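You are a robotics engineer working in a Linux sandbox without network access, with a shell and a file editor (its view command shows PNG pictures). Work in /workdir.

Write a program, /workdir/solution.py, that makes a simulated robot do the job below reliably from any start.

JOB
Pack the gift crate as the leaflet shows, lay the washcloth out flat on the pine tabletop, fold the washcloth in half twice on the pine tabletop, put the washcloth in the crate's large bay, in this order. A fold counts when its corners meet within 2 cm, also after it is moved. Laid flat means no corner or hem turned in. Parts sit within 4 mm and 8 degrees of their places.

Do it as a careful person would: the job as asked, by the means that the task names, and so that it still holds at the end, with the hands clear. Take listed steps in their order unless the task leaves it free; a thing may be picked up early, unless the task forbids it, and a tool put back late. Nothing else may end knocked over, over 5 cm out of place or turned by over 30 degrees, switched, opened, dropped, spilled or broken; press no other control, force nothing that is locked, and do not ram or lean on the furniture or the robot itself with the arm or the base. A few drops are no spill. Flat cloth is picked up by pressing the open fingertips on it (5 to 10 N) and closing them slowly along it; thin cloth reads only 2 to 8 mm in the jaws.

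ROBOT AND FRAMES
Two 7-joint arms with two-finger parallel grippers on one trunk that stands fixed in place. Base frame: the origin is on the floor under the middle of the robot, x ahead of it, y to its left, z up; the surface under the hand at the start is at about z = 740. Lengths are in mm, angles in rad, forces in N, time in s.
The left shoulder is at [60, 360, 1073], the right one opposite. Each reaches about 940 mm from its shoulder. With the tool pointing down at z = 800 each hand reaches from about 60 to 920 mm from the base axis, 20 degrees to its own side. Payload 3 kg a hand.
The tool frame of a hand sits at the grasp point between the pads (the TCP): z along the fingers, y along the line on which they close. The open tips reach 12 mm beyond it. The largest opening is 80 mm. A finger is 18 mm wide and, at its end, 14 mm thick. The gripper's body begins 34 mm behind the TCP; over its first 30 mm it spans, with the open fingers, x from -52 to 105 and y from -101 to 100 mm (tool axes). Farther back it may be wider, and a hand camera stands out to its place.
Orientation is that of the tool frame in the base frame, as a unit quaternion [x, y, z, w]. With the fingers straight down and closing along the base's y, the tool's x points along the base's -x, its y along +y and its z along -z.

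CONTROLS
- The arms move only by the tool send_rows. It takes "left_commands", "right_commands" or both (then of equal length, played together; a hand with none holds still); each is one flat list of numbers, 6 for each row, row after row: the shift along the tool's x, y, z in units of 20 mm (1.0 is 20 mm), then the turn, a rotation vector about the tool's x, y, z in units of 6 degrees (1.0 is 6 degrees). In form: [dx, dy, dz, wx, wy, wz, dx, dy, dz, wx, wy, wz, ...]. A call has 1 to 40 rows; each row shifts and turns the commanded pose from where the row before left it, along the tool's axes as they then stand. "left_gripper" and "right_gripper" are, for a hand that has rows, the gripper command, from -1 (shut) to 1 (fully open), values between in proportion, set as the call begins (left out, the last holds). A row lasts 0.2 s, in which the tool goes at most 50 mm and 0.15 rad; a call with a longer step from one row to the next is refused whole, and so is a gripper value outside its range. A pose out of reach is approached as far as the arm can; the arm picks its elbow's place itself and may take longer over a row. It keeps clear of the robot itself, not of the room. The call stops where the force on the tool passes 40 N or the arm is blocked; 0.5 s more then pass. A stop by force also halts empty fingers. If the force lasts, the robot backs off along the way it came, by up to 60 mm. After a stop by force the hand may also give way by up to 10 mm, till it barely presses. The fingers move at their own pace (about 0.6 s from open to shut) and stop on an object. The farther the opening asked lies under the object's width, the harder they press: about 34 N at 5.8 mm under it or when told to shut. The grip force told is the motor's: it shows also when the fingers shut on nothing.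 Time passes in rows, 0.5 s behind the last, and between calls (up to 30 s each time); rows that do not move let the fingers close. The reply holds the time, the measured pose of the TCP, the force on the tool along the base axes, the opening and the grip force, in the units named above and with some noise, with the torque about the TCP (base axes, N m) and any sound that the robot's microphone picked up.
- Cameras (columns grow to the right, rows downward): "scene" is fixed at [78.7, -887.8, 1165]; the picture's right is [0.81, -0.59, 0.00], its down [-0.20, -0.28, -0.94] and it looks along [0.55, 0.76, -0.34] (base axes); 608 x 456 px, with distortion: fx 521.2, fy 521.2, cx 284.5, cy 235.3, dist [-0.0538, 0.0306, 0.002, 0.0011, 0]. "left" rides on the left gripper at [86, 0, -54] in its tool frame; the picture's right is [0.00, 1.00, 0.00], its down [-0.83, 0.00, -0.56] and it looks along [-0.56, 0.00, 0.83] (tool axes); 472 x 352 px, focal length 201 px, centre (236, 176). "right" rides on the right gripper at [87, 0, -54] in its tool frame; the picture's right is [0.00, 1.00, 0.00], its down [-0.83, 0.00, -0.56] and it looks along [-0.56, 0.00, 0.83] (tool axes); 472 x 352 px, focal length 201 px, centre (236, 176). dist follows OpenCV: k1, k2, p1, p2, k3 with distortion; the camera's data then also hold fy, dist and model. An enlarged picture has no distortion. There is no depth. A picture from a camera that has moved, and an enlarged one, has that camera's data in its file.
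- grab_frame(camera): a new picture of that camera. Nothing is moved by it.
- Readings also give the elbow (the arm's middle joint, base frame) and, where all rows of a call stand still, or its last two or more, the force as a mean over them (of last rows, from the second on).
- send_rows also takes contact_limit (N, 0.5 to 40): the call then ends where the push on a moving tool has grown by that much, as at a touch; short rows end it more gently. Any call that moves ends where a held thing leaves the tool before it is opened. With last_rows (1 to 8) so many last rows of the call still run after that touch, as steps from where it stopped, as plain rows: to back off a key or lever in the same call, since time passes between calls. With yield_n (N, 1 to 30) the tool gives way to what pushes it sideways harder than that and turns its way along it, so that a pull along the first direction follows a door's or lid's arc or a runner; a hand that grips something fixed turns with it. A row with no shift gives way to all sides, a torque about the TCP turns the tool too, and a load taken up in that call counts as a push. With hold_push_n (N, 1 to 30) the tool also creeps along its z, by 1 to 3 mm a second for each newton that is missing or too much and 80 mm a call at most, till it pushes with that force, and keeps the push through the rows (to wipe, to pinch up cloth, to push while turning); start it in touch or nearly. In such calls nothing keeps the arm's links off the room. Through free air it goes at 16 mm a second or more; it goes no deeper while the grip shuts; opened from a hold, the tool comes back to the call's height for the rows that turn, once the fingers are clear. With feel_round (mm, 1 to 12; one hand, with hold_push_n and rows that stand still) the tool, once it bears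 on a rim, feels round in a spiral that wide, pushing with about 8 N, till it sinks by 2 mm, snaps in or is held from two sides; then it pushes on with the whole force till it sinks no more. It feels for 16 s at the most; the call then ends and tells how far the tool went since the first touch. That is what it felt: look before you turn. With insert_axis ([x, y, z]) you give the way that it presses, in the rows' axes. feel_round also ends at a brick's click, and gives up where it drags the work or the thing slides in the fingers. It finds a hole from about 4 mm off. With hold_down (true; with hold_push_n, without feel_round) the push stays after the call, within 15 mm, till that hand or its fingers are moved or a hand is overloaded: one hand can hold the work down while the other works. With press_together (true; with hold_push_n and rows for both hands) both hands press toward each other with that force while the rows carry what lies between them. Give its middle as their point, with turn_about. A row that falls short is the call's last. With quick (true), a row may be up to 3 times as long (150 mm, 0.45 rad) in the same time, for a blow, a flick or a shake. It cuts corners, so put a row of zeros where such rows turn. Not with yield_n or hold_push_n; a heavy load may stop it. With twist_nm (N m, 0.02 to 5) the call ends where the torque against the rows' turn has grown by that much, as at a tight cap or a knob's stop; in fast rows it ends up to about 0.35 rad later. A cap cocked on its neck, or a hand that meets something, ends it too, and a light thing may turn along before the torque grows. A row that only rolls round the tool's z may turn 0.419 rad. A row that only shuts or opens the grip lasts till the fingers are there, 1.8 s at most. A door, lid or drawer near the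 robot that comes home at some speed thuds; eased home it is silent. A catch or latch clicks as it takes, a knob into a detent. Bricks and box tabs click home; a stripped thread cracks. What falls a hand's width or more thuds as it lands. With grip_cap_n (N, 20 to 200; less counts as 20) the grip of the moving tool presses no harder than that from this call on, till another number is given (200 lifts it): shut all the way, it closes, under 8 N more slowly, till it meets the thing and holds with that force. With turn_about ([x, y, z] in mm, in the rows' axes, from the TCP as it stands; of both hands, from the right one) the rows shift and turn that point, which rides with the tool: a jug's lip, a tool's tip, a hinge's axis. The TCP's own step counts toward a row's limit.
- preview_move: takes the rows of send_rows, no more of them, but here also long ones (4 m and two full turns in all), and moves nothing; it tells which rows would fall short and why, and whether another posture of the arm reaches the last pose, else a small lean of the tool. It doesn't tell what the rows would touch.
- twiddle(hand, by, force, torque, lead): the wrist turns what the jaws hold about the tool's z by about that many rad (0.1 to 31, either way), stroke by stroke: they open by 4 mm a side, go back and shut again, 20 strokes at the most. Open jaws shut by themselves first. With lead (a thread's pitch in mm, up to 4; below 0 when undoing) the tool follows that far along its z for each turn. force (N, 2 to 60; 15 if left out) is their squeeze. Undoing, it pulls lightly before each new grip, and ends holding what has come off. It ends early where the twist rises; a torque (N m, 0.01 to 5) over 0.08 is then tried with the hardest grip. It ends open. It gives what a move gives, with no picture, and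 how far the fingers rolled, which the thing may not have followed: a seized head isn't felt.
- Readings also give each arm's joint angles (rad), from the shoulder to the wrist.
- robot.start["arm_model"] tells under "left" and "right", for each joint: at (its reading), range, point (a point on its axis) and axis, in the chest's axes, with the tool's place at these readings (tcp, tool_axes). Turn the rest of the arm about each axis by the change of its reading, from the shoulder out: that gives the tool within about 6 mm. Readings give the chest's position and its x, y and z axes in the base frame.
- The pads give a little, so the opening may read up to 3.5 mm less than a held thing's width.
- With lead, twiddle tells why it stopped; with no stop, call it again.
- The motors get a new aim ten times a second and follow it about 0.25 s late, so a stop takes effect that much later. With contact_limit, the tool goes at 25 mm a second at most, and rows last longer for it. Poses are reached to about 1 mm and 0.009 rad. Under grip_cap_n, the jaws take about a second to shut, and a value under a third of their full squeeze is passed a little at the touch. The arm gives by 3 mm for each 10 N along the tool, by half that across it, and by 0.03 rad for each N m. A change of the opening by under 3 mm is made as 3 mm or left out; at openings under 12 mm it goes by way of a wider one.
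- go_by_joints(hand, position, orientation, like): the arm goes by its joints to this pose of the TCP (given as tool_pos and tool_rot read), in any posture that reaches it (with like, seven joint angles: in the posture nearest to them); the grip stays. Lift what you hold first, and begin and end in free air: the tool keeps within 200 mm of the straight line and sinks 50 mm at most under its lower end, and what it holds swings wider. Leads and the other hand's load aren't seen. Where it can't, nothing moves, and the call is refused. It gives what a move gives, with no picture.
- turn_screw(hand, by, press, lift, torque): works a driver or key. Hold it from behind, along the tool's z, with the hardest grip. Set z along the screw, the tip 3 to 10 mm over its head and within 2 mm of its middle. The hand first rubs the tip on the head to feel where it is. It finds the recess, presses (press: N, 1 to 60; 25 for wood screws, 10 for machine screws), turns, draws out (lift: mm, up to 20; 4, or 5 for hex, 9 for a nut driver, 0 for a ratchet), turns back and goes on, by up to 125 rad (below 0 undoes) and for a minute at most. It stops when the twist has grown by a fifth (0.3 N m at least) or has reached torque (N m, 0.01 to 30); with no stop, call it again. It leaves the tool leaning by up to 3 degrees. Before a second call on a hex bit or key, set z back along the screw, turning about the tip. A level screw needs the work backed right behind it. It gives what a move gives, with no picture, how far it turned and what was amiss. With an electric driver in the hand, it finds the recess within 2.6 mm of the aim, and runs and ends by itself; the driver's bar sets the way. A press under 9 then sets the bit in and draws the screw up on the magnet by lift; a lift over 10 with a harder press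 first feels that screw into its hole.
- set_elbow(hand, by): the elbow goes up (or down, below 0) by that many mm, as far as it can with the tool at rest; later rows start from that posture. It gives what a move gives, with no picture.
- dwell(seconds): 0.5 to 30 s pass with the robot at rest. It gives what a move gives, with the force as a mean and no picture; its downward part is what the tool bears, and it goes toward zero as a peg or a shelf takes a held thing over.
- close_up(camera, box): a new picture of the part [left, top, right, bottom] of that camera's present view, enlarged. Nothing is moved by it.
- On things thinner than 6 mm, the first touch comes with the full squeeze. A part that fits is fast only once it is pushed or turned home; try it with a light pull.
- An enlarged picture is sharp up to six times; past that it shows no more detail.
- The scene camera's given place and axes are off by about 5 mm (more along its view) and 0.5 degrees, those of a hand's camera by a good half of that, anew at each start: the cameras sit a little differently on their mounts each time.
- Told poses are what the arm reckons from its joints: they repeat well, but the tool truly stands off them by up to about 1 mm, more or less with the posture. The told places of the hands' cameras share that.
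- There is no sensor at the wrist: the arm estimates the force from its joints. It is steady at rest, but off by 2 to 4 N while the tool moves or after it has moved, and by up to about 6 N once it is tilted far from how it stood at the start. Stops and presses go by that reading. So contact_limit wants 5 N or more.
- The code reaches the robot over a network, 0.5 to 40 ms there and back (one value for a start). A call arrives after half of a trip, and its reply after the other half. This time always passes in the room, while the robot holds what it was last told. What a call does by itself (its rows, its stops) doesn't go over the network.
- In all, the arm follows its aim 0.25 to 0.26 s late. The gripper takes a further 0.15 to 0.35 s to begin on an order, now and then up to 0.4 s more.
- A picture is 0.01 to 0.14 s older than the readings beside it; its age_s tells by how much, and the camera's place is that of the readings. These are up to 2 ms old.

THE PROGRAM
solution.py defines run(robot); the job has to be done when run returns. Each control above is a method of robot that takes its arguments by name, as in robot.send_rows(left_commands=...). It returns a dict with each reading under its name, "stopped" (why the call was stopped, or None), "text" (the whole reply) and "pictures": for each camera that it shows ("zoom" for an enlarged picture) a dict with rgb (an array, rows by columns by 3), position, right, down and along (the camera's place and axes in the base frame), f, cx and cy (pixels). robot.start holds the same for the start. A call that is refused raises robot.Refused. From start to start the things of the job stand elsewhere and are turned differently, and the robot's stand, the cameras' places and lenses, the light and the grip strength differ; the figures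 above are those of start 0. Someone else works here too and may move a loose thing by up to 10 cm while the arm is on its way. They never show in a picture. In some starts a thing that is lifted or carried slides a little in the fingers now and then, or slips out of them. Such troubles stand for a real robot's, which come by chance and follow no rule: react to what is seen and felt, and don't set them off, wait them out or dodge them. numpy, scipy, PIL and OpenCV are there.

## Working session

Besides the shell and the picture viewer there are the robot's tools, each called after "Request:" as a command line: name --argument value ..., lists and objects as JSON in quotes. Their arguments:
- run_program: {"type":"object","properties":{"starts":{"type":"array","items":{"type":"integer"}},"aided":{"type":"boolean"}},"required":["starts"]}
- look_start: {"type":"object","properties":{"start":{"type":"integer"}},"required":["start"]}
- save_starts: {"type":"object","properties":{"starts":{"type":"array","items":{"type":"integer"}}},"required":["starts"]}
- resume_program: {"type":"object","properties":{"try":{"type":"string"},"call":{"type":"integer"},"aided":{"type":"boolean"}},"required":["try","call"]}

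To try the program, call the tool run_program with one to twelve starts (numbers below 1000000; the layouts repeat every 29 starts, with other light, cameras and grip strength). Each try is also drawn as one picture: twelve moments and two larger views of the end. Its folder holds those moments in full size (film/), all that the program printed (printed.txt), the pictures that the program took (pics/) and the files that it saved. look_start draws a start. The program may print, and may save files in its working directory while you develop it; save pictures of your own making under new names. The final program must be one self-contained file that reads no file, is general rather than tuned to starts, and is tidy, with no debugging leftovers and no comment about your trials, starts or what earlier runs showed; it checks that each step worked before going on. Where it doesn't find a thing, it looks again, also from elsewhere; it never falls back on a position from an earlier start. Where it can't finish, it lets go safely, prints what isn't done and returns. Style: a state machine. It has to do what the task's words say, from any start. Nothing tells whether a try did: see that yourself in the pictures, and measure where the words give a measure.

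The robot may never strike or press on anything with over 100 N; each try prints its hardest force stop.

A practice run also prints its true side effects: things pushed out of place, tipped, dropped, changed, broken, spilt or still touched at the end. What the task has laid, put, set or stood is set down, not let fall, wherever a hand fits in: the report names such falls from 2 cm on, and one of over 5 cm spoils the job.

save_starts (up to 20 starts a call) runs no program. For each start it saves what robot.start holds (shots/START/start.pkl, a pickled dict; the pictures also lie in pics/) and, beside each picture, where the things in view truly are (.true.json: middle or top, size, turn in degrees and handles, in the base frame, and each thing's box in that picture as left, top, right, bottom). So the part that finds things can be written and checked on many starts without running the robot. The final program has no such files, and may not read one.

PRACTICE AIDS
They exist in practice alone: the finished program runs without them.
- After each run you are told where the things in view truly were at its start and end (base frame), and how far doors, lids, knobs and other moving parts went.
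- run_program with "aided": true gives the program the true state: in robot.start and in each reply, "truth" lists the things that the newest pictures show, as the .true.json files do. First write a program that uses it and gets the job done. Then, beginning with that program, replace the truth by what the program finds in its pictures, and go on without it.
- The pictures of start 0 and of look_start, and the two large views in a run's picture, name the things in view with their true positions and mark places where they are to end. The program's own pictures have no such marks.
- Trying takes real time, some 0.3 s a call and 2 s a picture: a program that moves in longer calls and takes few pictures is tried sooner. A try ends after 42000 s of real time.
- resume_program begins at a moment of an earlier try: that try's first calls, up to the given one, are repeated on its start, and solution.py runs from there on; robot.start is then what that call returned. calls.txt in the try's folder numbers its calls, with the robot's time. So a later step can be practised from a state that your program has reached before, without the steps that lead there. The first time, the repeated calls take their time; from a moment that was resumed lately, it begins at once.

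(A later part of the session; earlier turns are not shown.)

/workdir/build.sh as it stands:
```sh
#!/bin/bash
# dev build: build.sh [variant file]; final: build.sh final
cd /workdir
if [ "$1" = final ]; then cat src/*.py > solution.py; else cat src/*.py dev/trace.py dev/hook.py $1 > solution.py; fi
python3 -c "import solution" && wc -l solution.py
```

```bash
cd /workdir && sed -n 451,461p runs/064_start241/printed.txt | cut -c1-170; echo; sed -n '424,430p;445,465p;485,497p;518,530p' runs/064_start450/printed.txt | cut -c1-170; grep -B8 -A3 "pink ball is not where" runs/064_start256/printed.txt | cut -c1-150
```

```text
PLAN blue ball Ball right 10.0 48.0 15 -> 14 10 True [722.7 -33.3  -0.9  24. ]
  #269 t515.7 R[8] [716.6,-261.3,823.1] y14.8 l[9.9,2.4] F[-0.4,-0.6,0.1] g64.2 n0 
  #270 close_up {'camera': 'right', 'box': [161, 87, 336, 251]}
  meas blue ball [ 716.6 -262.7   -0.     0. ] [ 715.6 -262.2   -0.     0. ] 0.89
  shows blue ball 1.0
  #271 t518.5 R[11] [715.9,-261.5,771.4] y14.8 l[9.9,2.4] F[-0.9,-0.4,-0.4] g64.2 n0 contact_limit=9
  #272 t520.7 R[1] [715.9,-261.5,771.4] y14.8 l[9.9,2.4] F[-0.9,-0.6,-0.6] g47.1 n17 grip_cap_n=20
  #273 t521.9 R[2] [715.7,-261.5,793.4] y14.8 l[10.0,2.4] F[-1.0,-1.1,-1.1] g43.5 n1  STOP stopped in row 2 (right hand): the held thing left the tool; the commanded pose
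        ~ gift ball [716, -262, 765] y-47 t0
pick: the blue ball is not firmly in the jaws
  #274 t522.6 R[1] [715.7,-261.5,793.4] y14.8 l[10.0,2.4] F[-1.0,-1.0,-1.2] g52.8 n0 

carry: the left hand was stopped on its way: stopped in row 10 (left hand): the held thing left the tool; the commanded pose is now the measured one
  #238 t487.6 L[1] [633.6,-88.1,872.7] y-144.5 l[8.2,5.7] F[-1.1,1.0,2.0] g53.0 n0 
        ~ gift ball [627, -178, 762] y142 t114
  #239 t489.0 L[4] [633.6,-88.7,924.3] y-144.5 l[8.2,5.7] F[-0.5,1.4,1.6] g53.0 n0 
  #240 t493.7 L[20] [449.5,380.5,1060.5] y0.1 l[-14.1,-0.1] F[-0.4,0.9,2.1] g53.0 n0 
  #241 t496.6 R[11] [619.5,-119.4,1079.9] y-0.2 l[0.1,-0.3] F[-1.9,1.3,0.7] g79.6 n0 
  #242 t498.1 R[0] [619.3,-119.2,1080.5] y-0.0 l[0.1,-0.5] F[0.4,-0.5,-1.2] g79.6 n0 hand=right position=[619.5,-119.4,1079.9] like=[0.05099999999999988,0.295,0.45,1.808,
  #255 close_up {'camera': 'right', 'box': [167, 57, 283, 180]}
  #256 t517.4 R[12] [651.8,-170.9,891.0] y17.8 l[-0.1,-0.1] F[-0.9,0.8,-1.4] g79.6 n0 
  #257 close_up {'camera': 'right', 'box': [175, 61, 300, 189]}
  meas pink ball [ 625.6 -176.4    0.     0. ] [ 627.9 -178.6    0.     0. ] 0.47
  #258 t520.2 R[7] [615.1,-194.0,891.3] y47.7 l[13.4,14.4] F[1.0,0.7,-0.2] g79.6 n0 
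  #259 close_up {'camera': 'right', 'box': [166, 49, 300, 188]}
EXAM pink ball 114.0 [ 627.2 -175.4  -75.3    0. ]
PLAN pink ball ToppledBall right 0 48.0 105 -> 100 -25 False [ 656.1 -230.1   -0.5    0. ]
  #260 t525.3 R[11] [627.4,-174.8,819.9] y104.6 l[0.2,0.0] F[-1.3,0.8,-1.2] g64.7 n0 
  #261 close_up {'camera': 'right', 'box': [146, 119, 322, 268]}
  meas pink ball [ 627.2 -175.4  -75.3    0. ] [ 627.  -175.8  -75.3    0. ] 0.95
  shows pink ball 1.0
  #262 t528.1 R[11] [627.1,-175.2,767.9] y104.5 l[0.2,0.0] F[0.2,-1.2,-1.8] g64.7 n0 contact_limit=9
  #263 t529.9 R[1] [626.9,-175.2,767.8] y104.5 l[0.2,0.0] F[0.3,-1.2,-1.6] g47.3 n20 grip_cap_n=20
  #264 t530.9 R[2] [626.7,-175.1,790.1] y104.6 l[0.2,0.0] F[-1.6,-1.5,-1.0] g42.6 n0  STOP stopped in row 2 (right hand): the held thing left the tool; the commanded pose
        ~ gift ball [628, -182, 762] y145 t114
pick: the pink ball is not firmly in the jaws
  #265 t531.7 R[1] [626.8,-175.1,790.0] y104.6 l[0.2,0.0] F[-1.6,-1.6,-1.0] g53.0 n0 
  #266 t533.0 R[4] [626.2,-175.1,842.9] y104.5 l[0.3,0.2] F[0.3,0.7,-0.1] g53.0 n0 
  #267 t536.3 R[13] [620.5,-119.4,1079.0] y0.0 l[0.1,-0.2] F[-0.6,-1.1,-1.0] g80.0 n0 
  #268 grab_frame {'camera': 'right'}
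EXAM pink ball 114.0 [ 627.7 -179.6  -75.3    0. ]
PLAN pink ball ToppledBall right 0 48.0 105 -> 99 -25 False [ 656.1 -230.1   -0.5    0. ]
  #285 t563.1 R[11] [627.0,-180.0,820.2] y105.0 l[0.2,0.0] F[-0.7,-1.7,1.0] g65.3 n0 
  #286 close_up {'camera': 'right', 'box': [144, 120, 319, 268]}
  meas pink ball [ 627.7 -179.6  -75.3    0. ] [ 627.7 -180.1  -75.3    0. ] 0.95
  shows pink ball 1.0
  #287 t565.9 R[11] [627.5,-179.6,768.1] y105.0 l[0.2,0.0] F[-1.4,-0.8,-1.5] g65.3 n0 contact_limit=9
  #288 t567.7 R[1] [627.5,-179.6,768.1] y105.0 l[0.2,0.0] F[-1.5,-0.9,-1.6] g47.3 n19 grip_cap_n=20
  #289 t568.8 R[3] [627.4,-179.5,790.0] y105.0 l[0.2,0.0] F[-0.1,-0.2,-1.6] g47.3 n20 
        ~ gift ball [628, -181, 784] y145 t114
  #290 t570.4 R[5] [655.9,-229.6,793.9] y99.6 l[4.1,-24.7] F[-2.4,-2.2,-0.7] g47.3 n19 
        ~ gift ball [656, -234, 789] y-165 t89
  #291 t573.5 R[11] [656.9,-229.7,767.8] y99.6 l[4.0,-24.7] F[-1.1,-1.8,-0.5] g47.3 n19 contact_limit=8 STOP stopped in row 11 (right hand): the force on the tool changed
EXAM pink ball 89.0 [ 656.3 -233.1  -80.3    0. ]
PLAN pink ball ToppledBall right 20 48.0 100 -> 99 -55 False [ 556.1 -230.1   -0.5    0. ]
  #306 t602.3 R[15] [657.0,-232.9,820.0] y99.6 l[-3.4,19.7] F[-1.0,0.7,0.2] g65.0 n0 
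  #307 close_up {'camera': 'right', 'box': [127, 87, 340, 242]}
  meas pink ball [ 656.3 -233.1  -80.3    0. ] [ 656.2 -232.6  -80.3    0. ] 0.85
  shows pink ball 1.0
  #308 t605.1 R[11] [656.5,-232.5,768.1] y99.7 l[-3.5,19.6] F[-1.1,0.6,-0.6] g65.0 n0 contact_limit=9
  #309 t606.6 R[1] [656.5,-232.5,768.0] y99.7 l[-3.5,19.6] F[-1.1,0.6,-0.7] g47.1 n20 grip_cap_n=20
        ~ gift ball [657, -235, 763] y-169 t90
  #310 t607.7 R[2] [656.1,-232.4,790.0] y99.7 l[-3.5,19.8] F[-1.6,-0.3,-0.4] g47.1 n19 
        ~ gift ball [657, -235, 785] y-170 t90
  #311 t610.3 R[10] [556.5,-229.9,793.6] y99.3 l[9.2,-54.3] F[-2.2,-0.5,-2.3] g47.1 n20 
        ~ gift ball [557, -236, 795] y-99 t15
DEPTH green ball 23.8
  #117 t207.6 R[1] [726.2,-139.3,795.3] y-45.2 l[-0.3,-0.4] F[-0.2,0.2,0.4] g52.8 n0 
  #118 t208.9 R[4] [726.4,-139.1,846.4] y-45.0 l[-0.2,-0.3] F[0.5,-0.5,0.0] g52.8 n0 
PLAN pink ball Ball right -30.0 48.0 90 -> 135 -30 True [725.8 -13.    0.1  24. ]
  #119 t214.4 R[22] [510.4,-399.5,823.8] y90.3 l[-0.2,-29.9] F[-1.1,-1.5,1.1] g63.8 n0 
        ~ gift ball [513, -349, 765] y-88 t0
  #120 close_up {'camera': 'right', 'box': [163, 165, 302, 303]}
  meas pink ball [ 510.2 -399.3    0.     0. ] [ 513.  -396.4   -0.     0. ] 0.17
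pick: the pink ball is not where it was
  #121 t218.1 R[15] [620.8,-120.6,1080.9] y-0.2 l[-0.2,0.0] F[-0.4,-0.7,-1.5] g79.8 n0 
  #122 t222.0 R[0] [620.8,-120.5,1080.9] y-0.3 l[-0.2,-0.2] F[-0.5,0.5,1.1] g79.8 n0 hand=right position=[620.8,-120.6,1080.9] like=[-0.45699999999999
  #123 grab_frame {'camera': 'right'}
```

```bash
cd /workdir && ./build.sh final && cp solution.py tmp/sol_065.py && cp -r src tmp/src_065 && diff tmp/sol_058.py solution.py
```

```text
2552 solution.py
762,765c762
<         middle = UP * self.height / 2
<         far = np.linalg.norm(eye - middle)
<         circle = ring((0, 0), self.radius * np.sqrt(1 - (self.radius / far) ** 2), self.radius ** 2 / far, 36)
<         return middle + circle @ axes_round(eye - middle)
---
>         return silhouette(self.body(UP) + UP * (self.height - self.DOME - self.BAND), eye, 0.0)
```

Request:
run_program --starts '[459,460,461,462,463,464,465,466,467,468,469,470]'

```text
start 459: the program ran to its end; ended at 476 s after 227 calls; force stops 0; side effects: none; picture: runs/065_start459/film.png
truly, at the start (base frame, mm): crate divider middle [720.0, -229.0, 771.0], turned -5.0 degrees; bubble bath bottle middle [694.0, -306.0, 782.0], turned -41.0 degrees; lip balm middle [762.0, -344.0, 769.0], turned 35.0 degrees; guest soap middle [545.0, -245.0, 760.0], turned 24.0 degrees; gift ball middle [510.0, -401.0, 765.0], turned -90.0 degrees; gift ball middle [616.0, -321.0, 765.0], turned -159.0 degrees; gift ball middle [532.0, -318.0, 765.0], turned -135.0 degrees; washcloth middle [662.0, 244.0, 759.0], its own corners [[683.0, 337.0, 744.0], [599.0, 265.0, 743.0], [686.0, 71.0, 743.0], [771.0, 261.0, 743.0]], 37% lying open; pine tabletop top [748.0, -10.0, 740.0], turned -90.0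 degrees; crate's large bay top [592.0, -75.0, 745.0], turned -90.0 degrees; divider rest middle [720.0, -229.0, 749.0], turned -95.0 degrees; pine gift crate middle [656.0, -75.0, 760.0], turned -90.0 degrees
truly, at the end (base frame, mm): crate divider middle [690.0, -79.0, 772.0], turned -90.0 degrees; bubble bath bottle middle [786.0, -13.0, 806.0], turned -41.0 degrees; lip balm middle [787.0, -63.0, 793.0], turned -84.0 degrees; guest soap middle [786.0, -132.0, 784.0], turned 90.0 degrees; gift ball middle [728.0, -16.0, 789.0], turned -45.0 degrees; gift ball middle [728.0, -79.0, 789.0], turned 51.0 degrees; gift ball middle [728.0, -142.0, 789.0], turned -89.0 degrees; washcloth middle [595.0, -85.0, 758.0], its own corners [[662.0, -18.0, 754.0], [671.0, -18.0, 760.0], [663.0, -18.0, 766.0], [662.0, -19.0, 749.0]], 27% lying open; pine tabletop top [748.0, -10.0, 740.0], turned -90.0 degrees; crate's large bay top [594.0, -79.0, 745.0], turned -90.0 degrees
truly, parts that move: light switch rocker turns from -7 (shut) to 7 (open) degrees: 7 at the start, 7 to 7 on the way, 7 at the end
The job is done.

start 460: the program ran to its end; ended at 546 s after 252 calls; force stops 0; side effects: none; picture: runs/065_start460/film.png
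truly, at the start (base frame, mm): crate divider middle [707.0, -83.0, 771.0], turned 7.0 degrees; bubble bath bottle middle [780.0, -170.0, 782.0], turned 39.0 degrees; lip balm middle [724.0, -251.0, 769.0], turned -149.0 degrees; guest soap middle [528.0, -244.0, 760.0], turned -17.0 degrees; gift ball middle [632.0, -190.0, 765.0], turned 36.0 degrees; gift ball middle [714.0, -165.0, 765.0], turned -172.0 degrees; gift ball middle [522.0, -101.0, 765.0], turned 149.0 degrees; washcloth middle [696.0, 398.0, 757.0], its own corners [[725.0, 491.0, 743.0], [634.0, 425.0, 743.0], [693.0, 222.0, 743.0], [820.0, 410.0, 743.0]], 41% lying open; pine tabletop top [798.0, 140.0, 740.0], turned -90.0 degrees; crate's large bay top [641.0, 75.0, 745.0], turned -90.0 degrees; divider rest middle [707.0, -83.0, 749.0], turned -83.0 degrees; pine gift crate middle [706.0, 75.0, 760.0], turned -90.0 degrees; leaflet middle [982.0, -50.0, 873.0], turned -90.0 degrees; light switch rocker middle [1084.0, -230.0, 1193.0], turned to 7.0 degrees (shut -7.0, open 7.0)
truly, at the end (base frame, mm): crate divider middle [739.0, 70.0, 772.0], turned 90.0 degrees; bubble bath bottle middle [836.0, 134.0, 806.0], turned 39.0 degrees; lip balm middle [835.0, 84.0, 793.0], turned -165.0 degrees; guest soap middle [835.0, 17.0, 784.0], turned 90.0 degrees; gift ball middle [775.0, 132.0, 789.0], turned 96.0 degrees; gift ball middle [777.0, 69.0, 789.0], turned -54.0 degrees; gift ball middle [776.0, 7.0, 789.0], turned 87.0 degrees; washcloth middle [648.0, 65.0, 759.0], its own corners [[717.0, 135.0, 754.0], [721.0, 132.0, 760.0], [713.0, 134.0, 766.0], [715.0, 132.0, 749.0]], 27% lying open; pine tabletop top [798.0, 140.0, 740.0], turned -90.0 degrees; crate's large bay top [643.0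, 69.0, 745.0], turned -90.0 degrees
truly, parts that move: light switch rocker turns from -7 (shut) to 7 (open) degrees: 7 at the start, 7 to 7 on the way, 7 at the end
The job is done.

start 461: the program ran to its end; ended at 449 s after 217 calls; force stops 0; side effects: none; picture: runs/065_start461/film.png
truly, at the start (base frame, mm): crate divider middle [693.0, -230.0, 771.0], turned -12.0 degrees; bubble bath bottle middle [626.0, -370.0, 782.0], turned -130.0 degrees; lip balm middle [653.0, -311.0, 769.0], turned -19.0 degrees; guest soap middle [742.0, -394.0, 760.0], turned -30.0 degrees; gift ball middle [536.0, -235.0, 765.0], turned 141.0 degrees; gift ball middle [832.0, -373.0, 765.0], turned -113.0 degrees; gift ball middle [730.0, -314.0, 765.0], turned 15.0 degrees; washcloth middle [724.0, 243.0, 759.0], its own corners [[770.0, 329.0, 743.0], [668.0, 266.0, 743.0], [742.0, 73.0, 743.0], [835.0, 243.0, 743.0]], 35% lying open; pine tabletop top [798.0, -10.0, 740.0], turned -90.0 degrees; crate's large bay top [642.0, -75.0, 745.0], turned -90.0 degrees; pine gift crate middle [706.0, -75.0, 760.0], turned -90.0 degrees
truly, at the end (base frame, mm): crate divider middle [737.0, -79.0, 772.0], turned -90.0 degrees; bubble bath bottle middle [833.0, -13.0, 806.0], turned -145.0 degrees; lip balm middle [834.0, -63.0, 793.0], turned 57.0 degrees; guest soap middle [835.0, -131.0, 784.0], turned 90.0 degrees; gift ball middle [773.0, -16.0, 789.0], turned -9.0 degrees; gift ball middle [773.0, -79.0, 789.0], turned -114.0 degrees; gift ball middle [773.0, -142.0, 789.0], turned 15.0 degrees; washcloth middle [646.0, -82.0, 759.0], its own corners [[713.0, -11.0, 754.0], [719.0, -16.0, 758.0], [713.0, -16.0, 765.0], [712.0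, -13.0, 749.0]], 27% lying open; pine tabletop top [798.0, -10.0, 740.0], turned -90.0 degrees; crate's large bay top [641.0, -80.0, 745.0], turned -90.0 degrees
truly, parts that move: light switch rocker turns from -7 (shut) to 7 (open) degrees: 7 at the start, 7 to 7 on the way, 7 at the end
The job is done.

start 462: the program ran to its end; ended at 458 s after 226 calls; force stops 0; side effects: none; picture: runs/065_start462/film.png
truly, at the start (base frame, mm): crate divider middle [502.0, -273.0, 771.0], turned 4.0 degrees; bubble bath bottle middle [611.0, -360.0, 782.0], turned 179.0 degrees; lip balm middle [704.0, -447.0, 769.0], turned -43.0 degrees; guest soap middle [661.0, -307.0, 760.0], turned 17.0 degrees; gift ball middle [462.0, -361.0, 765.0], turned -88.0 degrees; gift ball middle [394.0, -448.0, 765.0], turned -77.0 degrees; gift ball middle [496.0, -441.0, 765.0], turned -67.0 degrees; washcloth middle [566.0, 202.0, 758.0], its own corners [[545.0, 289.0, 743.0], [504.0, 195.0, 743.0], [666.0, 57.0, 743.0], [658.0, 274.0, 744.0]], 36% lying open; pine tabletop top [648.0, -60.0, 740.0], turned -90.0 degrees; crate's large bay top [492.0, -125.0, 745.0], turned -90.0 degrees; divider rest middle [502.0, -273.0, 749.0], turned -86.0 degrees; pine gift crate middle [556.0, -125.0, 760.0], turned -90.0 degrees; leaflet middle [832.0, -250.0, 873.0], turned -90.0 degrees
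truly, at the end (base frame, mm): crate divider middle [588.0, -131.0, 772.0], turned 90.0 degrees; bubble bath bottle middle [684.0, -67.0, 806.0], turned 178.0 degrees; lip balm middle [685.0, -117.0, 793.0], turned -44.0 degrees; guest soap middle [683.0, -185.0, 784.0], turned -90.0 degrees; gift ball middle [624.0, -70.0, 789.0], turned -44.0 degrees; gift ball middle [624.0, -132.0, 789.0], turned 72.0 degrees; gift ball middle [623.0, -196.0, 789.0], turned -67.0 degrees; washcloth middle [493.0, -139.0, 758.0], its own corners [[559.0, -65.0, 753.0], [567.0, -70.0, 759.0], [550.0, -68.0, 765.0], [561.0, -75.0, 749.0]], 28% lying open; pine tabletop top [648.0, -60.0, 740.0], turned -90.0 degrees; crate's large bay top [492.0, -132.0, 745.0], turned -90.0 degrees; divider rest middle [502.0, -273.0, 749.0], turned -86.0 degrees
truly, parts that move: light switch rocker turns from -7 (shut) to 7 (open) degrees: 7 at the start, 7 to 7 on the way, 7 at the end
The job is done.

start 463: the program ran to its end; ended at 435 s after 218 calls; force stops 0; side effects: none; picture: runs/065_start463/film.png
truly, at the start (base frame, mm): crate divider middle [661.0, -220.0, 771.0], turned -5.0 degrees; bubble bath bottle middle [666.0, -289.0, 782.0], turned -84.0 degrees; lip balm middle [579.0, -289.0, 769.0], turned -45.0 degrees; guest soap middle [732.0, -376.0, 760.0], turned -146.0 degrees; gift ball middle [508.0, -377.0, 765.0], turned 32.0 degrees; gift ball middle [822.0, -290.0, 765.0], turned 49.0 degrees; gift ball middle [629.0, -348.0, 765.0], turned 176.0 degrees; washcloth middle [720.0, 276.0, 760.0], its own corners [[768.0, 373.0, 743.0], [675.0, 308.0, 744.0], [679.0, 112.0, 743.0], [832.0, 260.0, 743.0]], 35% lying open; pine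 tabletop top [798.0, -10.0, 740.0], turned -90.0 degrees; crate's large bay top [642.0, -75.0, 745.0], turned -90.0 degrees; divider rest middle [661.0, -220.0, 749.0], turned -95.0 degrees; pine gift crate middle [706.0, -75.0, 760.0], turned -90.0 degrees
truly, at the end (base frame, mm): crate divider middle [739.0, -80.0, 772.0], turned 90.0 degrees; bubble bath bottle middle [835.0, -16.0, 806.0], turned -144.0 degrees; lip balm middle [834.0, -64.0, 793.0], turned 1.0 degrees; guest soap middle [834.0, -132.0, 784.0], turned 90.0 degrees; gift ball middle [776.0, -17.0, 789.0], turned 63.0 degrees; gift ball middle [774.0, -80.0, 789.0], turned 50.0 degrees; gift ball middle [774.0, -143.0, 789.0], turned 165.0 degrees; washcloth middle [645.0, -84.0, 758.0], its own corners [[714.0, -16.0, 754.0], [720.0, -19.0, 759.0], [710.0, -18.0, 766.0], [712.0, -17.0, 749.0]], 27% lying open; pine tabletop top [798.0, -10.0, 740.0], turned -90.0 degrees; crate's large bay top [642.0, -81.0, 745.0], turned -90.0 degrees
truly, parts that move: light switch rocker turns from -7 (shut) to 7 (open) degrees: 7 at the start, 7 to 7 on the way, 7 at the end
The job is done.

start 464: the program ran to its end; ended at 989 s after 448 calls; force stops 1, the hardest at 40 N; side effects: none; picture: runs/065_start464/film.png
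truly, at the start (base frame, mm): crate divider middle [552.0, -239.0, 771.0], turned -4.0 degrees; bubble bath bottle middle [559.0, -401.0, 782.0], turned -49.0 degrees; lip balm middle [371.0, -346.0, 769.0], turned 141.0 degrees; guest soap middle [638.0, -342.0, 760.0], turned -145.0 degrees; gift ball middle [451.0, -399.0, 765.0], turned 143.0 degrees; gift ball middle [539.0, -325.0, 765.0], turned 0.0 degrees; gift ball middle [400.0, -240.0, 765.0], turned -77.0 degrees; washcloth middle [616.0, 260.0, 759.0], its own corners [[591.0, 371.0, 743.0], [556.0, 265.0, 743.0], [688.0, 100.0, 743.0], [717.0, 312.0, 744.0]], 35% lying open; pine tabletop top [648.0, -10.0, 740.0], turned -90.0 degrees; crate's large bay top [492.0, -75.0, 745.0], turned -90.0 degrees; divider rest middle [552.0, -239.0, 749.0], turned -94.0 degrees; pine gift crate middle [556.0, -75.0, 760.0], turned -90.0 degrees; leaflet middle [832.0, -200.0, 873.0], turned -90.0 degrees; light switch rocker middle [934.0, -380.0, 1193.0], turned to 7.0 degrees (shut -7.0, open 7.0)
truly, at the end (base frame, mm): crate divider middle [587.0, -80.0, 772.0], turned -90.0 degrees; bubble bath bottle middle [685.0, -16.0, 806.0], turned -49.0 degrees; lip balm middle [683.0, -66.0, 793.0], turned 152.0 degrees; guest soap middle [683.0, -134.0, 784.0], turned 90.0 degrees; gift ball middle [623.0, -18.0, 789.0], turned -172.0 degrees; gift ball middle [623.0, -81.0, 789.0], turned 90.0 degrees; gift ball middle [622.0, -144.0, 789.0], turned -62.0 degrees; washcloth middle [489.0, -85.0, 758.0], its own corners [[552.0, -8.0, 752.0], [552.0, -10.0, 762.0], [563.0, -20.0, 760.0], [559.0, -24.0, 766.0]], 27% lying open; pine tabletop top [648.0, -10.0, 740.0], turned -90.0 degrees; crate's large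 bay top [491.0, -80.0, 745.0], turned -90.0 degrees
truly, parts that move: light switch rocker turns from -7 (shut) to 7 (open) degrees: 7 at the start, 7 to 7 on the way, 7 at the end
insert: the lip balm does not go in
spread: a move with the washcloth fell short: stopped in row 13 (left hand): the held thing left the tool; the commanded pose is now the measured one
spread: the hands cannot both get at the hem
spread: the right hand has no proper hold of the washcloth
spread: the right hand has no proper hold of the washcloth
spread: it did not work to lay the washcloth flat
The job is done.

start 465: the program ran to its end; ended at 765 s after 371 calls; force stops 0; side effects: none; picture: runs/065_start465/film.png
truly, at the start (base frame, mm): crate divider middle [414.0, -280.0, 771.0], turned -5.0 degrees; bubble bath bottle middle [516.0, -386.0, 782.0], turned 3.0 degrees; lip balm middle [576.0, -344.0, 769.0], turned 27.0 degrees; guest soap middle [610.0, -295.0, 760.0], turned -12.0 degrees; gift ball middle [362.0, -450.0, 765.0], turned -147.0 degrees; gift ball middle [578.0, -425.0, 765.0], turned -75.0 degrees; gift ball middle [360.0, -369.0, 765.0], turned -42.0 degrees; washcloth middle [561.0, 172.0, 758.0], its own corners [[558.0, 283.0, 743.0], [501.0, 186.0, 743.0], [591.0, 1.0, 743.0], [675.0, 207.0, 744.0]], 37% lying open; pine tabletop top [598.0, -60.0, 740.0], turned -90.0 degrees; crate's large bay top [442.0, -125.0, 745.0], turned -90.0 degrees; divider rest middle [414.0, -280.0, 749.0], turned -95.0 degrees; pine gift crate middle [506.0, -125.0, 760.0], turned -90.0 degrees; leaflet middle [782.0, -250.0, 873.0], turned -90.0 degrees
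truly, at the end (base frame, mm): crate divider middle [538.0, -127.0, 772.0], turned -90.0 degrees; bubble bath bottle middle [634.0, -62.0, 806.0], turned 3.0 degrees; lip balm middle [635.0, -111.0, 793.0], turned 145.0 degrees; guest soap middle [633.0, -180.0, 784.0], turned 90.0 degrees; gift ball middle [574.0, -64.0, 789.0], turned -82.0 degrees; gift ball middle [574.0, -127.0, 789.0], turned 118.0 degrees; gift ball middle [574.0, -191.0, 789.0], turned -130.0 degrees; washcloth middle [445.0, -138.0, 758.0], its own corners [[512.0, -68.0, 754.0], [519.0, -68.0, 760.0], [509.0, -73.0, 766.0], [512.0, -70.0, 749.0]], 28% lying open; pine tabletop top [598.0, -60.0, 740.0], turned -90.0 degrees; crate's large bay top [442.0, -127.0, 745.0], turned -90.0 degrees; divider rest middle [414.0, -280.0, 749.0], turned -95.0 degrees
truly, parts that move: light switch rocker turns from -7 (shut) to 7 (open) degrees: 7 at the start, 7 to 7 on the way, 7 at the end
carry: the right hand was stopped on its way: stopped in row 6 (right hand): the held thing left the tool; the commanded pose is now the measured one
pick: the soap is not where it was
The job is done.

start 466: the program ran to its end; ended at 644 s after 327 calls; force stops 0; side effects: none; picture: runs/065_start466/film.png
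truly, at the start (base frame, mm): crate divider middle [647.0, -170.0, 771.0], turned 1.0 degrees; bubble bath bottle middle [792.0, -260.0, 782.0], turned 146.0 degrees; lip balm middle [718.0, -333.0, 769.0], turned 89.0 degrees; guest soap middle [708.0, -268.0, 760.0], turned 25.0 degrees; gift ball middle [493.0, -235.0, 765.0], turned -117.0 degrees; gift ball middle [582.0, -364.0, 765.0], turned -78.0 degrees; gift ball middle [509.0, -315.0, 765.0], turned 4.0 degrees; washcloth middle [646.0, 304.0, 759.0], its own corners [[634.0, 399.0, 743.0], [580.0, 305.0, 743.0], [721.0, 145.0, 743.0], [745.0, 359.0, 746.0]], 37% lying open; pine tabletop top [748.0, 40.0, 740.0], turned -90.0 degrees; crate's large bay top [592.0, -25.0, 745.0], turned -90.0 degrees; pine gift crate middle [656.0, -25.0, 760.0], turned -90.0 degrees; divider rest middle [647.0, -170.0, 749.0], turned -89.0 degrees
truly, at the end (base frame, mm): crate divider middle [688.0, -30.0, 772.0], turned 90.0 degrees; bubble bath bottle middle [785.0, 34.0, 806.0], turned -154.0 degrees; lip balm middle [785.0, -15.0, 793.0], turned -25.0 degrees; guest soap middle [785.0, -82.0, 784.0], turned 90.0 degrees; gift ball middle [725.0, 32.0, 789.0], turned 17.0 degrees; gift ball middle [725.0, -31.0, 789.0], turned 152.0 degrees; gift ball middle [723.0, -94.0, 789.0], turned 5.0 degrees; washcloth middle [596.0, -33.0, 759.0], its own corners [[663.0, 37.0, 754.0], [669.0, 35.0, 759.0], [666.0, 35.0, 765.0], [659.0, 36.0, 749.0]], 27% lying open; pine tabletop top [748.0, 40.0, 740.0], turned -90.0 degrees; crate's large bay top [592.0, -30.0, 745.0], turned -90.0 degrees
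truly, parts that move: light switch rocker turns from -7 (shut) to 7 (open) degrees: 7 at the start, 7 to 7 on the way, 7 at the end
insert: the lip balm does not go in
pick: the blue ball is not firmly in the jaws
pick: the blue ball is not where it was
The job is done.

start 467: the program ran to its end; ended at 492 s after 239 calls; force stops 0; side effects: none; picture: runs/065_start467/film.png
truly, at the start (base frame, mm): crate divider middle [529.0, -230.0, 771.0], turned -7.0 degrees; bubble bath bottle middle [531.0, -342.0, 782.0], turned -22.0 degrees; lip balm middle [394.0, -315.0, 769.0], turned -159.0 degrees; guest soap middle [633.0, -303.0, 760.0], turned -127.0 degrees; gift ball middle [382.0, -388.0, 765.0], turned -42.0 degrees; gift ball middle [607.0, -390.0, 765.0], turned 98.0 degrees; gift ball middle [460.0, -297.0, 765.0], turned -177.0 degrees; washcloth middle [537.0, 279.0, 758.0], its own corners [[522.0, 375.0, 743.0], [474.0, 275.0, 743.0], [621.0, 121.0, 743.0], [629.0, 342.0, 744.0]], 37% lying open; pine tabletop top [648.0, -10.0, 740.0], turned -90.0 degrees; crate's large bay top [492.0, -75.0, 745.0], turned -90.0 degrees; divider rest middle [529.0, -230.0, 749.0], turned -97.0 degrees; leaflet middle [832.0, -200.0, 873.0], turned -90.0 degrees; light switch rocker middle [934.0, -380.0, 1193.0], turned to 7.0 degrees (shut -7.0, open 7.0); pine gift crate middle [556.0, -75.0, 760.0], turned -90.0 degrees
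truly, at the end (base frame, mm): crate divider middle [588.0, -80.0, 772.0], turned -90.0 degrees; bubble bath bottle middle [685.0, -14.0, 806.0], turned -22.0 degrees; lip balm middle [685.0, -64.0, 793.0], turned -159.0 degrees; guest soap middle [685.0, -132.0, 784.0], turned -90.0 degrees; gift ball middle [625.0, -16.0, 789.0], turned 2.0 degrees; gift ball middle [624.0, -80.0, 789.0], turned 53.0 degrees; gift ball middle [623.0, -142.0, 789.0], turned 153.0 degrees; washcloth middle [494.0, -86.0, 758.0], its own corners [[563.0, -17.0, 754.0], [571.0, -19.0, 760.0], [558.0, -19.0, 766.0], [563.0, -19.0, 749.0]], 28% lying open; pine tabletop top [648.0, -10.0, 740.0], turned -90.0 degrees; crate's large bay top [492.0, -80.0, 745.0], turned -90.0 degrees
truly, parts that move: light switch rocker turns from -7 (shut) to 7 (open) degrees: 7 at the start, 7 to 7 on the way, 7 at the end
spread: the right hand has no proper hold of the washcloth
The job is done.

start 468: the program ran to its end; ended at 551 s after 281 calls; force stops 0; side effects: none; picture: runs/065_start468/film.png
truly, at the start (base frame, mm): crate divider middle [553.0, -227.0, 771.0], turned -1.0 degrees; bubble bath bottle middle [568.0, -406.0, 782.0], turned 153.0 degrees; lip balm middle [636.0, -381.0, 769.0], turned -91.0 degrees; guest soap middle [701.0, -269.0, 760.0], turned 30.0 degrees; gift ball middle [498.0, -303.0, 765.0], turned 121.0 degrees; gift ball middle [741.0, -336.0, 765.0], turned 0.0 degrees; gift ball middle [604.0, -318.0, 765.0], turned 65.0 degrees; washcloth middle [600.0, 254.0, 759.0], its own corners [[618.0, 344.0, 743.0], [537.0, 273.0, 743.0], [628.0, 81.0, 743.0], [710.0, 279.0, 744.0]], 37% lying open; pine tabletop top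 [698.0, -10.0, 740.0], turned -90.0 degrees; crate's large bay top [542.0, -75.0, 745.0], turned -90.0 degrees; divider rest middle [553.0, -227.0, 749.0], turned -91.0 degrees; pine gift crate middle [606.0, -75.0, 760.0], turned -90.0 degrees
truly, at the end (base frame, mm): crate divider middle [637.0, -80.0, 772.0], turned -90.0 degrees; bubble bath bottle middle [733.0, -15.0, 806.0], turned 153.0 degrees; lip balm middle [734.0, -65.0, 793.0], turned -76.0 degrees; guest soap middle [733.0, -133.0, 784.0], turned -90.0 degrees; gift ball middle [673.0, -18.0, 789.0], turned 152.0 degrees; gift ball middle [673.0, -82.0, 789.0], turned 3.0 degrees; gift ball middle [673.0, -145.0, 789.0], turned 65.0 degrees; washcloth middle [543.0, -82.0, 759.0], its own corners [[612.0, -13.0, 754.0], [617.0, -14.0, 759.0], [610.0, -13.0, 765.0], [609.0, -15.0, 749.0]], 27% lying open; pine tabletop top [698.0, -10.0, 740.0], turned -90.0 degrees; crate's large bay top [541.0, -80.0, 745.0], turned -90.0 degrees
truly, parts that move: light switch rocker turns from -7 (shut) to 7 (open) degrees: 7 at the start, 7 to 7 on the way, 7 at the end
pick: the soap is not where it was
pick: the soap is not firmly in the jaws
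The job is done.

start 469: the program ran to its end; ended at 472 s after 236 calls; force stops 0; side effects: none; picture: runs/065_start469/film.png
truly, at the start (base frame, mm): crate divider middle [604.0, -137.0, 771.0], turned -4.0 degrees; bubble bath bottle middle [545.0, -300.0, 782.0], turned 22.0 degrees; lip balm middle [567.0, -235.0, 769.0], turned -47.0 degrees; guest soap middle [626.0, -233.0, 760.0], turned -128.0 degrees; gift ball middle [450.0, -268.0, 765.0], turned 36.0 degrees; gift ball middle [732.0, -239.0, 765.0], turned 100.0 degrees; gift ball middle [444.0, -142.0, 765.0], turned 90.0 degrees; washcloth middle [586.0, 372.0, 759.0], its own corners [[573.0, 469.0, 744.0], [524.0, 377.0, 743.0], [639.0, 209.0, 743.0], [686.0, 432.0, 747.0]], 36% lying open; pine tabletop top [698.0, 90.0, 740.0], turned -90.0 degrees; crate's large bay top [541.0, 25.0, 745.0], turned -90.0 degrees; divider rest middle [604.0, -137.0, 749.0], turned -94.0 degrees; pine gift crate middle [606.0, 25.0, 760.0], turned -90.0 degrees; leaflet middle [882.0, -100.0, 873.0], turned -90.0 degrees
truly, at the end (base frame, mm): crate divider middle [638.0, 20.0, 772.0], turned -90.0 degrees; bubble bath bottle middle [734.0, 85.0, 806.0], turned 127.0 degrees; lip balm middle [733.0, 35.0, 793.0], turned 28.0 degrees; guest soap middle [735.0, -33.0, 784.0], turned 90.0 degrees; gift ball middle [674.0, 83.0, 789.0], turned 65.0 degrees; gift ball middle [673.0, 19.0, 789.0], turned 115.0 degrees; gift ball middle [673.0, -44.0, 789.0], turned 104.0 degrees; washcloth middle [541.0, 16.0, 758.0], its own corners [[611.0, 83.0, 754.0], [617.0, 81.0, 760.0], [609.0, 82.0, 766.0], [610.0, 82.0, 749.0]], 27% lying open; pine tabletop top [698.0, 90.0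, 740.0], turned -90.0 degrees; crate's large bay top [541.0, 20.0, 745.0], turned -90.0 degrees
truly, parts that move: light switch rocker turns from -7 (shut) to 7 (open) degrees: 7 at the start, 7 to 7 on the way, 7 at the end
The job is done.

start 470: the program ran to its end; ended at 829 s after 396 calls; force stops 0; side effects: none; picture: runs/065_start470/film.png
truly, at the start (base frame, mm): crate divider middle [589.0, -225.0, 771.0], turned 2.0 degrees; bubble bath bottle middle [566.0, -404.0, 782.0], turned -175.0 degrees; lip balm middle [635.0, -278.0, 769.0], turned -152.0 degrees; guest soap middle [719.0, -306.0, 760.0], turned -4.0 degrees; gift ball middle [554.0, -333.0, 765.0], turned 156.0 degrees; gift ball middle [734.0, -370.0, 765.0], turned -154.0 degrees; gift ball middle [448.0, -305.0, 765.0], turned -110.0 degrees; washcloth middle [592.0, 240.0, 759.0], its own corners [[576.0, 330.0, 743.0], [529.0, 234.0, 743.0], [681.0, 88.0, 743.0], [685.0, 300.0, 743.0]], 36% lying open; pine tabletop top [698.0, -10.0, 740.0], turned -90.0 degrees; crate's large bay top [542.0, -75.0, 745.0], turned -90.0 degrees; divider rest middle [589.0, -225.0, 749.0], turned -88.0 degrees; pine gift crate middle [606.0, -75.0, 760.0], turned -90.0 degrees
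truly, at the end (base frame, mm): crate divider middle [638.0, -81.0, 772.0], turned 90.0 degrees; bubble bath bottle middle [735.0, -16.0, 806.0], turned -175.0 degrees; lip balm middle [735.0, -65.0, 793.0], turned -153.0 degrees; guest soap middle [735.0, -133.0, 784.0], turned -90.0 degrees; gift ball middle [676.0, -17.0, 789.0], turned -158.0 degrees; gift ball middle [674.0, -81.0, 789.0], turned -139.0 degrees; gift ball middle [673.0, -144.0, 789.0], turned -125.0 degrees; washcloth middle [547.0, -81.0, 760.0], its own corners [[609.0, -9.0, 755.0], [618.0, -13.0, 762.0], [615.0, -15.0, 769.0], [610.0, -10.0, 749.0]], 27% lying open; pine tabletop top [698.0, -10.0, 740.0], turned -90.0 degrees; crate's large bay top [543.0, -80.0, 745.0], turned -90.0 degrees
truly, parts that move: light switch rocker turns from -7 (shut) to 7 (open) degrees: 7 at the start, 7 to 7 on the way, 7 at the end
spread: the left hand has no proper hold of the washcloth
spread: the hands cannot both get at the hem
spread: it did not work to lay the washcloth flat
spread: it did not work to lay the washcloth flat
The job is done.
```

```bash
cd /workdir; python3 - <<'EOF'
import numpy as np
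C={459:[[662,-18,754],[671,-18,760],[663,-18,766],[662,-19,749]],460:[[717,135,754],[721,132,760],[713,134,766],[715,132,749]],461:[[713,-11,754],[719,-16,758],[713,-16,765],[712,-13,749]],462:[[559,-65,753],[567,-70,759],[550,-68,765],[561,-75,749]],463:[[714,-16,754],[720,-19,759],[710,-18,766],[712,-17,749]],464:[[552,-8,752],[552,-10,762],[563,-20,760],[559,-24,766]],465:[[512,-68,754],[519,-68,760],[509,-73,766],[512,-70,749]],466:[[663,37,754],[669,35,759],[666,35,765],[659,36,749]],467:[[563,-17,754],[571,-19,760],[558,-19,766],[563,-19,749]],468:[[612,-13,754],[617,-14,759],[610,-13,765],[609,-15,749]],469:[[611,83,754],[617,81,760],[609,82,766],[610,82,749]],470:[[609,-9,755],[618,-13,762],[615,-15,769],[610,-10,749]]}
for k,c in C.items():
    c=np.array(c,float); d=c[:,None]-c
    print(k,np.linalg.norm(d[...,:2],axis=2).max().round(1),np.linalg.norm(d,axis=2).max().round(1))
EOF
cat runs/065_start464/printed.txt; ls runs/065_start464 runs/065_start464/film; grep -v "send_rows$\|close_up$\|grab_frame$\|go_by_joints$" runs/065_start464/calls.txt | head
```

```text
459 9.1 17.1
460 8.2 17.2
461 7.8 16.3
462 17.1 20.6
463 10.0 17.1
464 17.5 22.4
465 11.2 17.5
466 10.0 17.5
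467 13.0 17.7
468 8.1 16.2
469 8.1 17.0
470 9.8 21.2
insert: the lip balm does not go in
spread: a move with the washcloth fell short: stopped in row 13 (left hand): the held thing left the tool; the commanded pose is now the measured one
spread: the hands cannot both get at the hem
spread: the right hand has no proper hold of the washcloth
spread: the right hand has no proper hold of the washcloth
spread: it did not work to lay the washcloth flat
The job is done.
runs/065_start464:
calls.txt
film
film.png
pics
printed.txt
solution.py

runs/065_start464/film:
00_0s.png
01_36s.png
02_69s.png
03_110s.png
04_165s.png
05_235s.png
06_293s.png
07_417s.png
08_584s.png
09_770s.png
10_858s.png
11_989s.png
```

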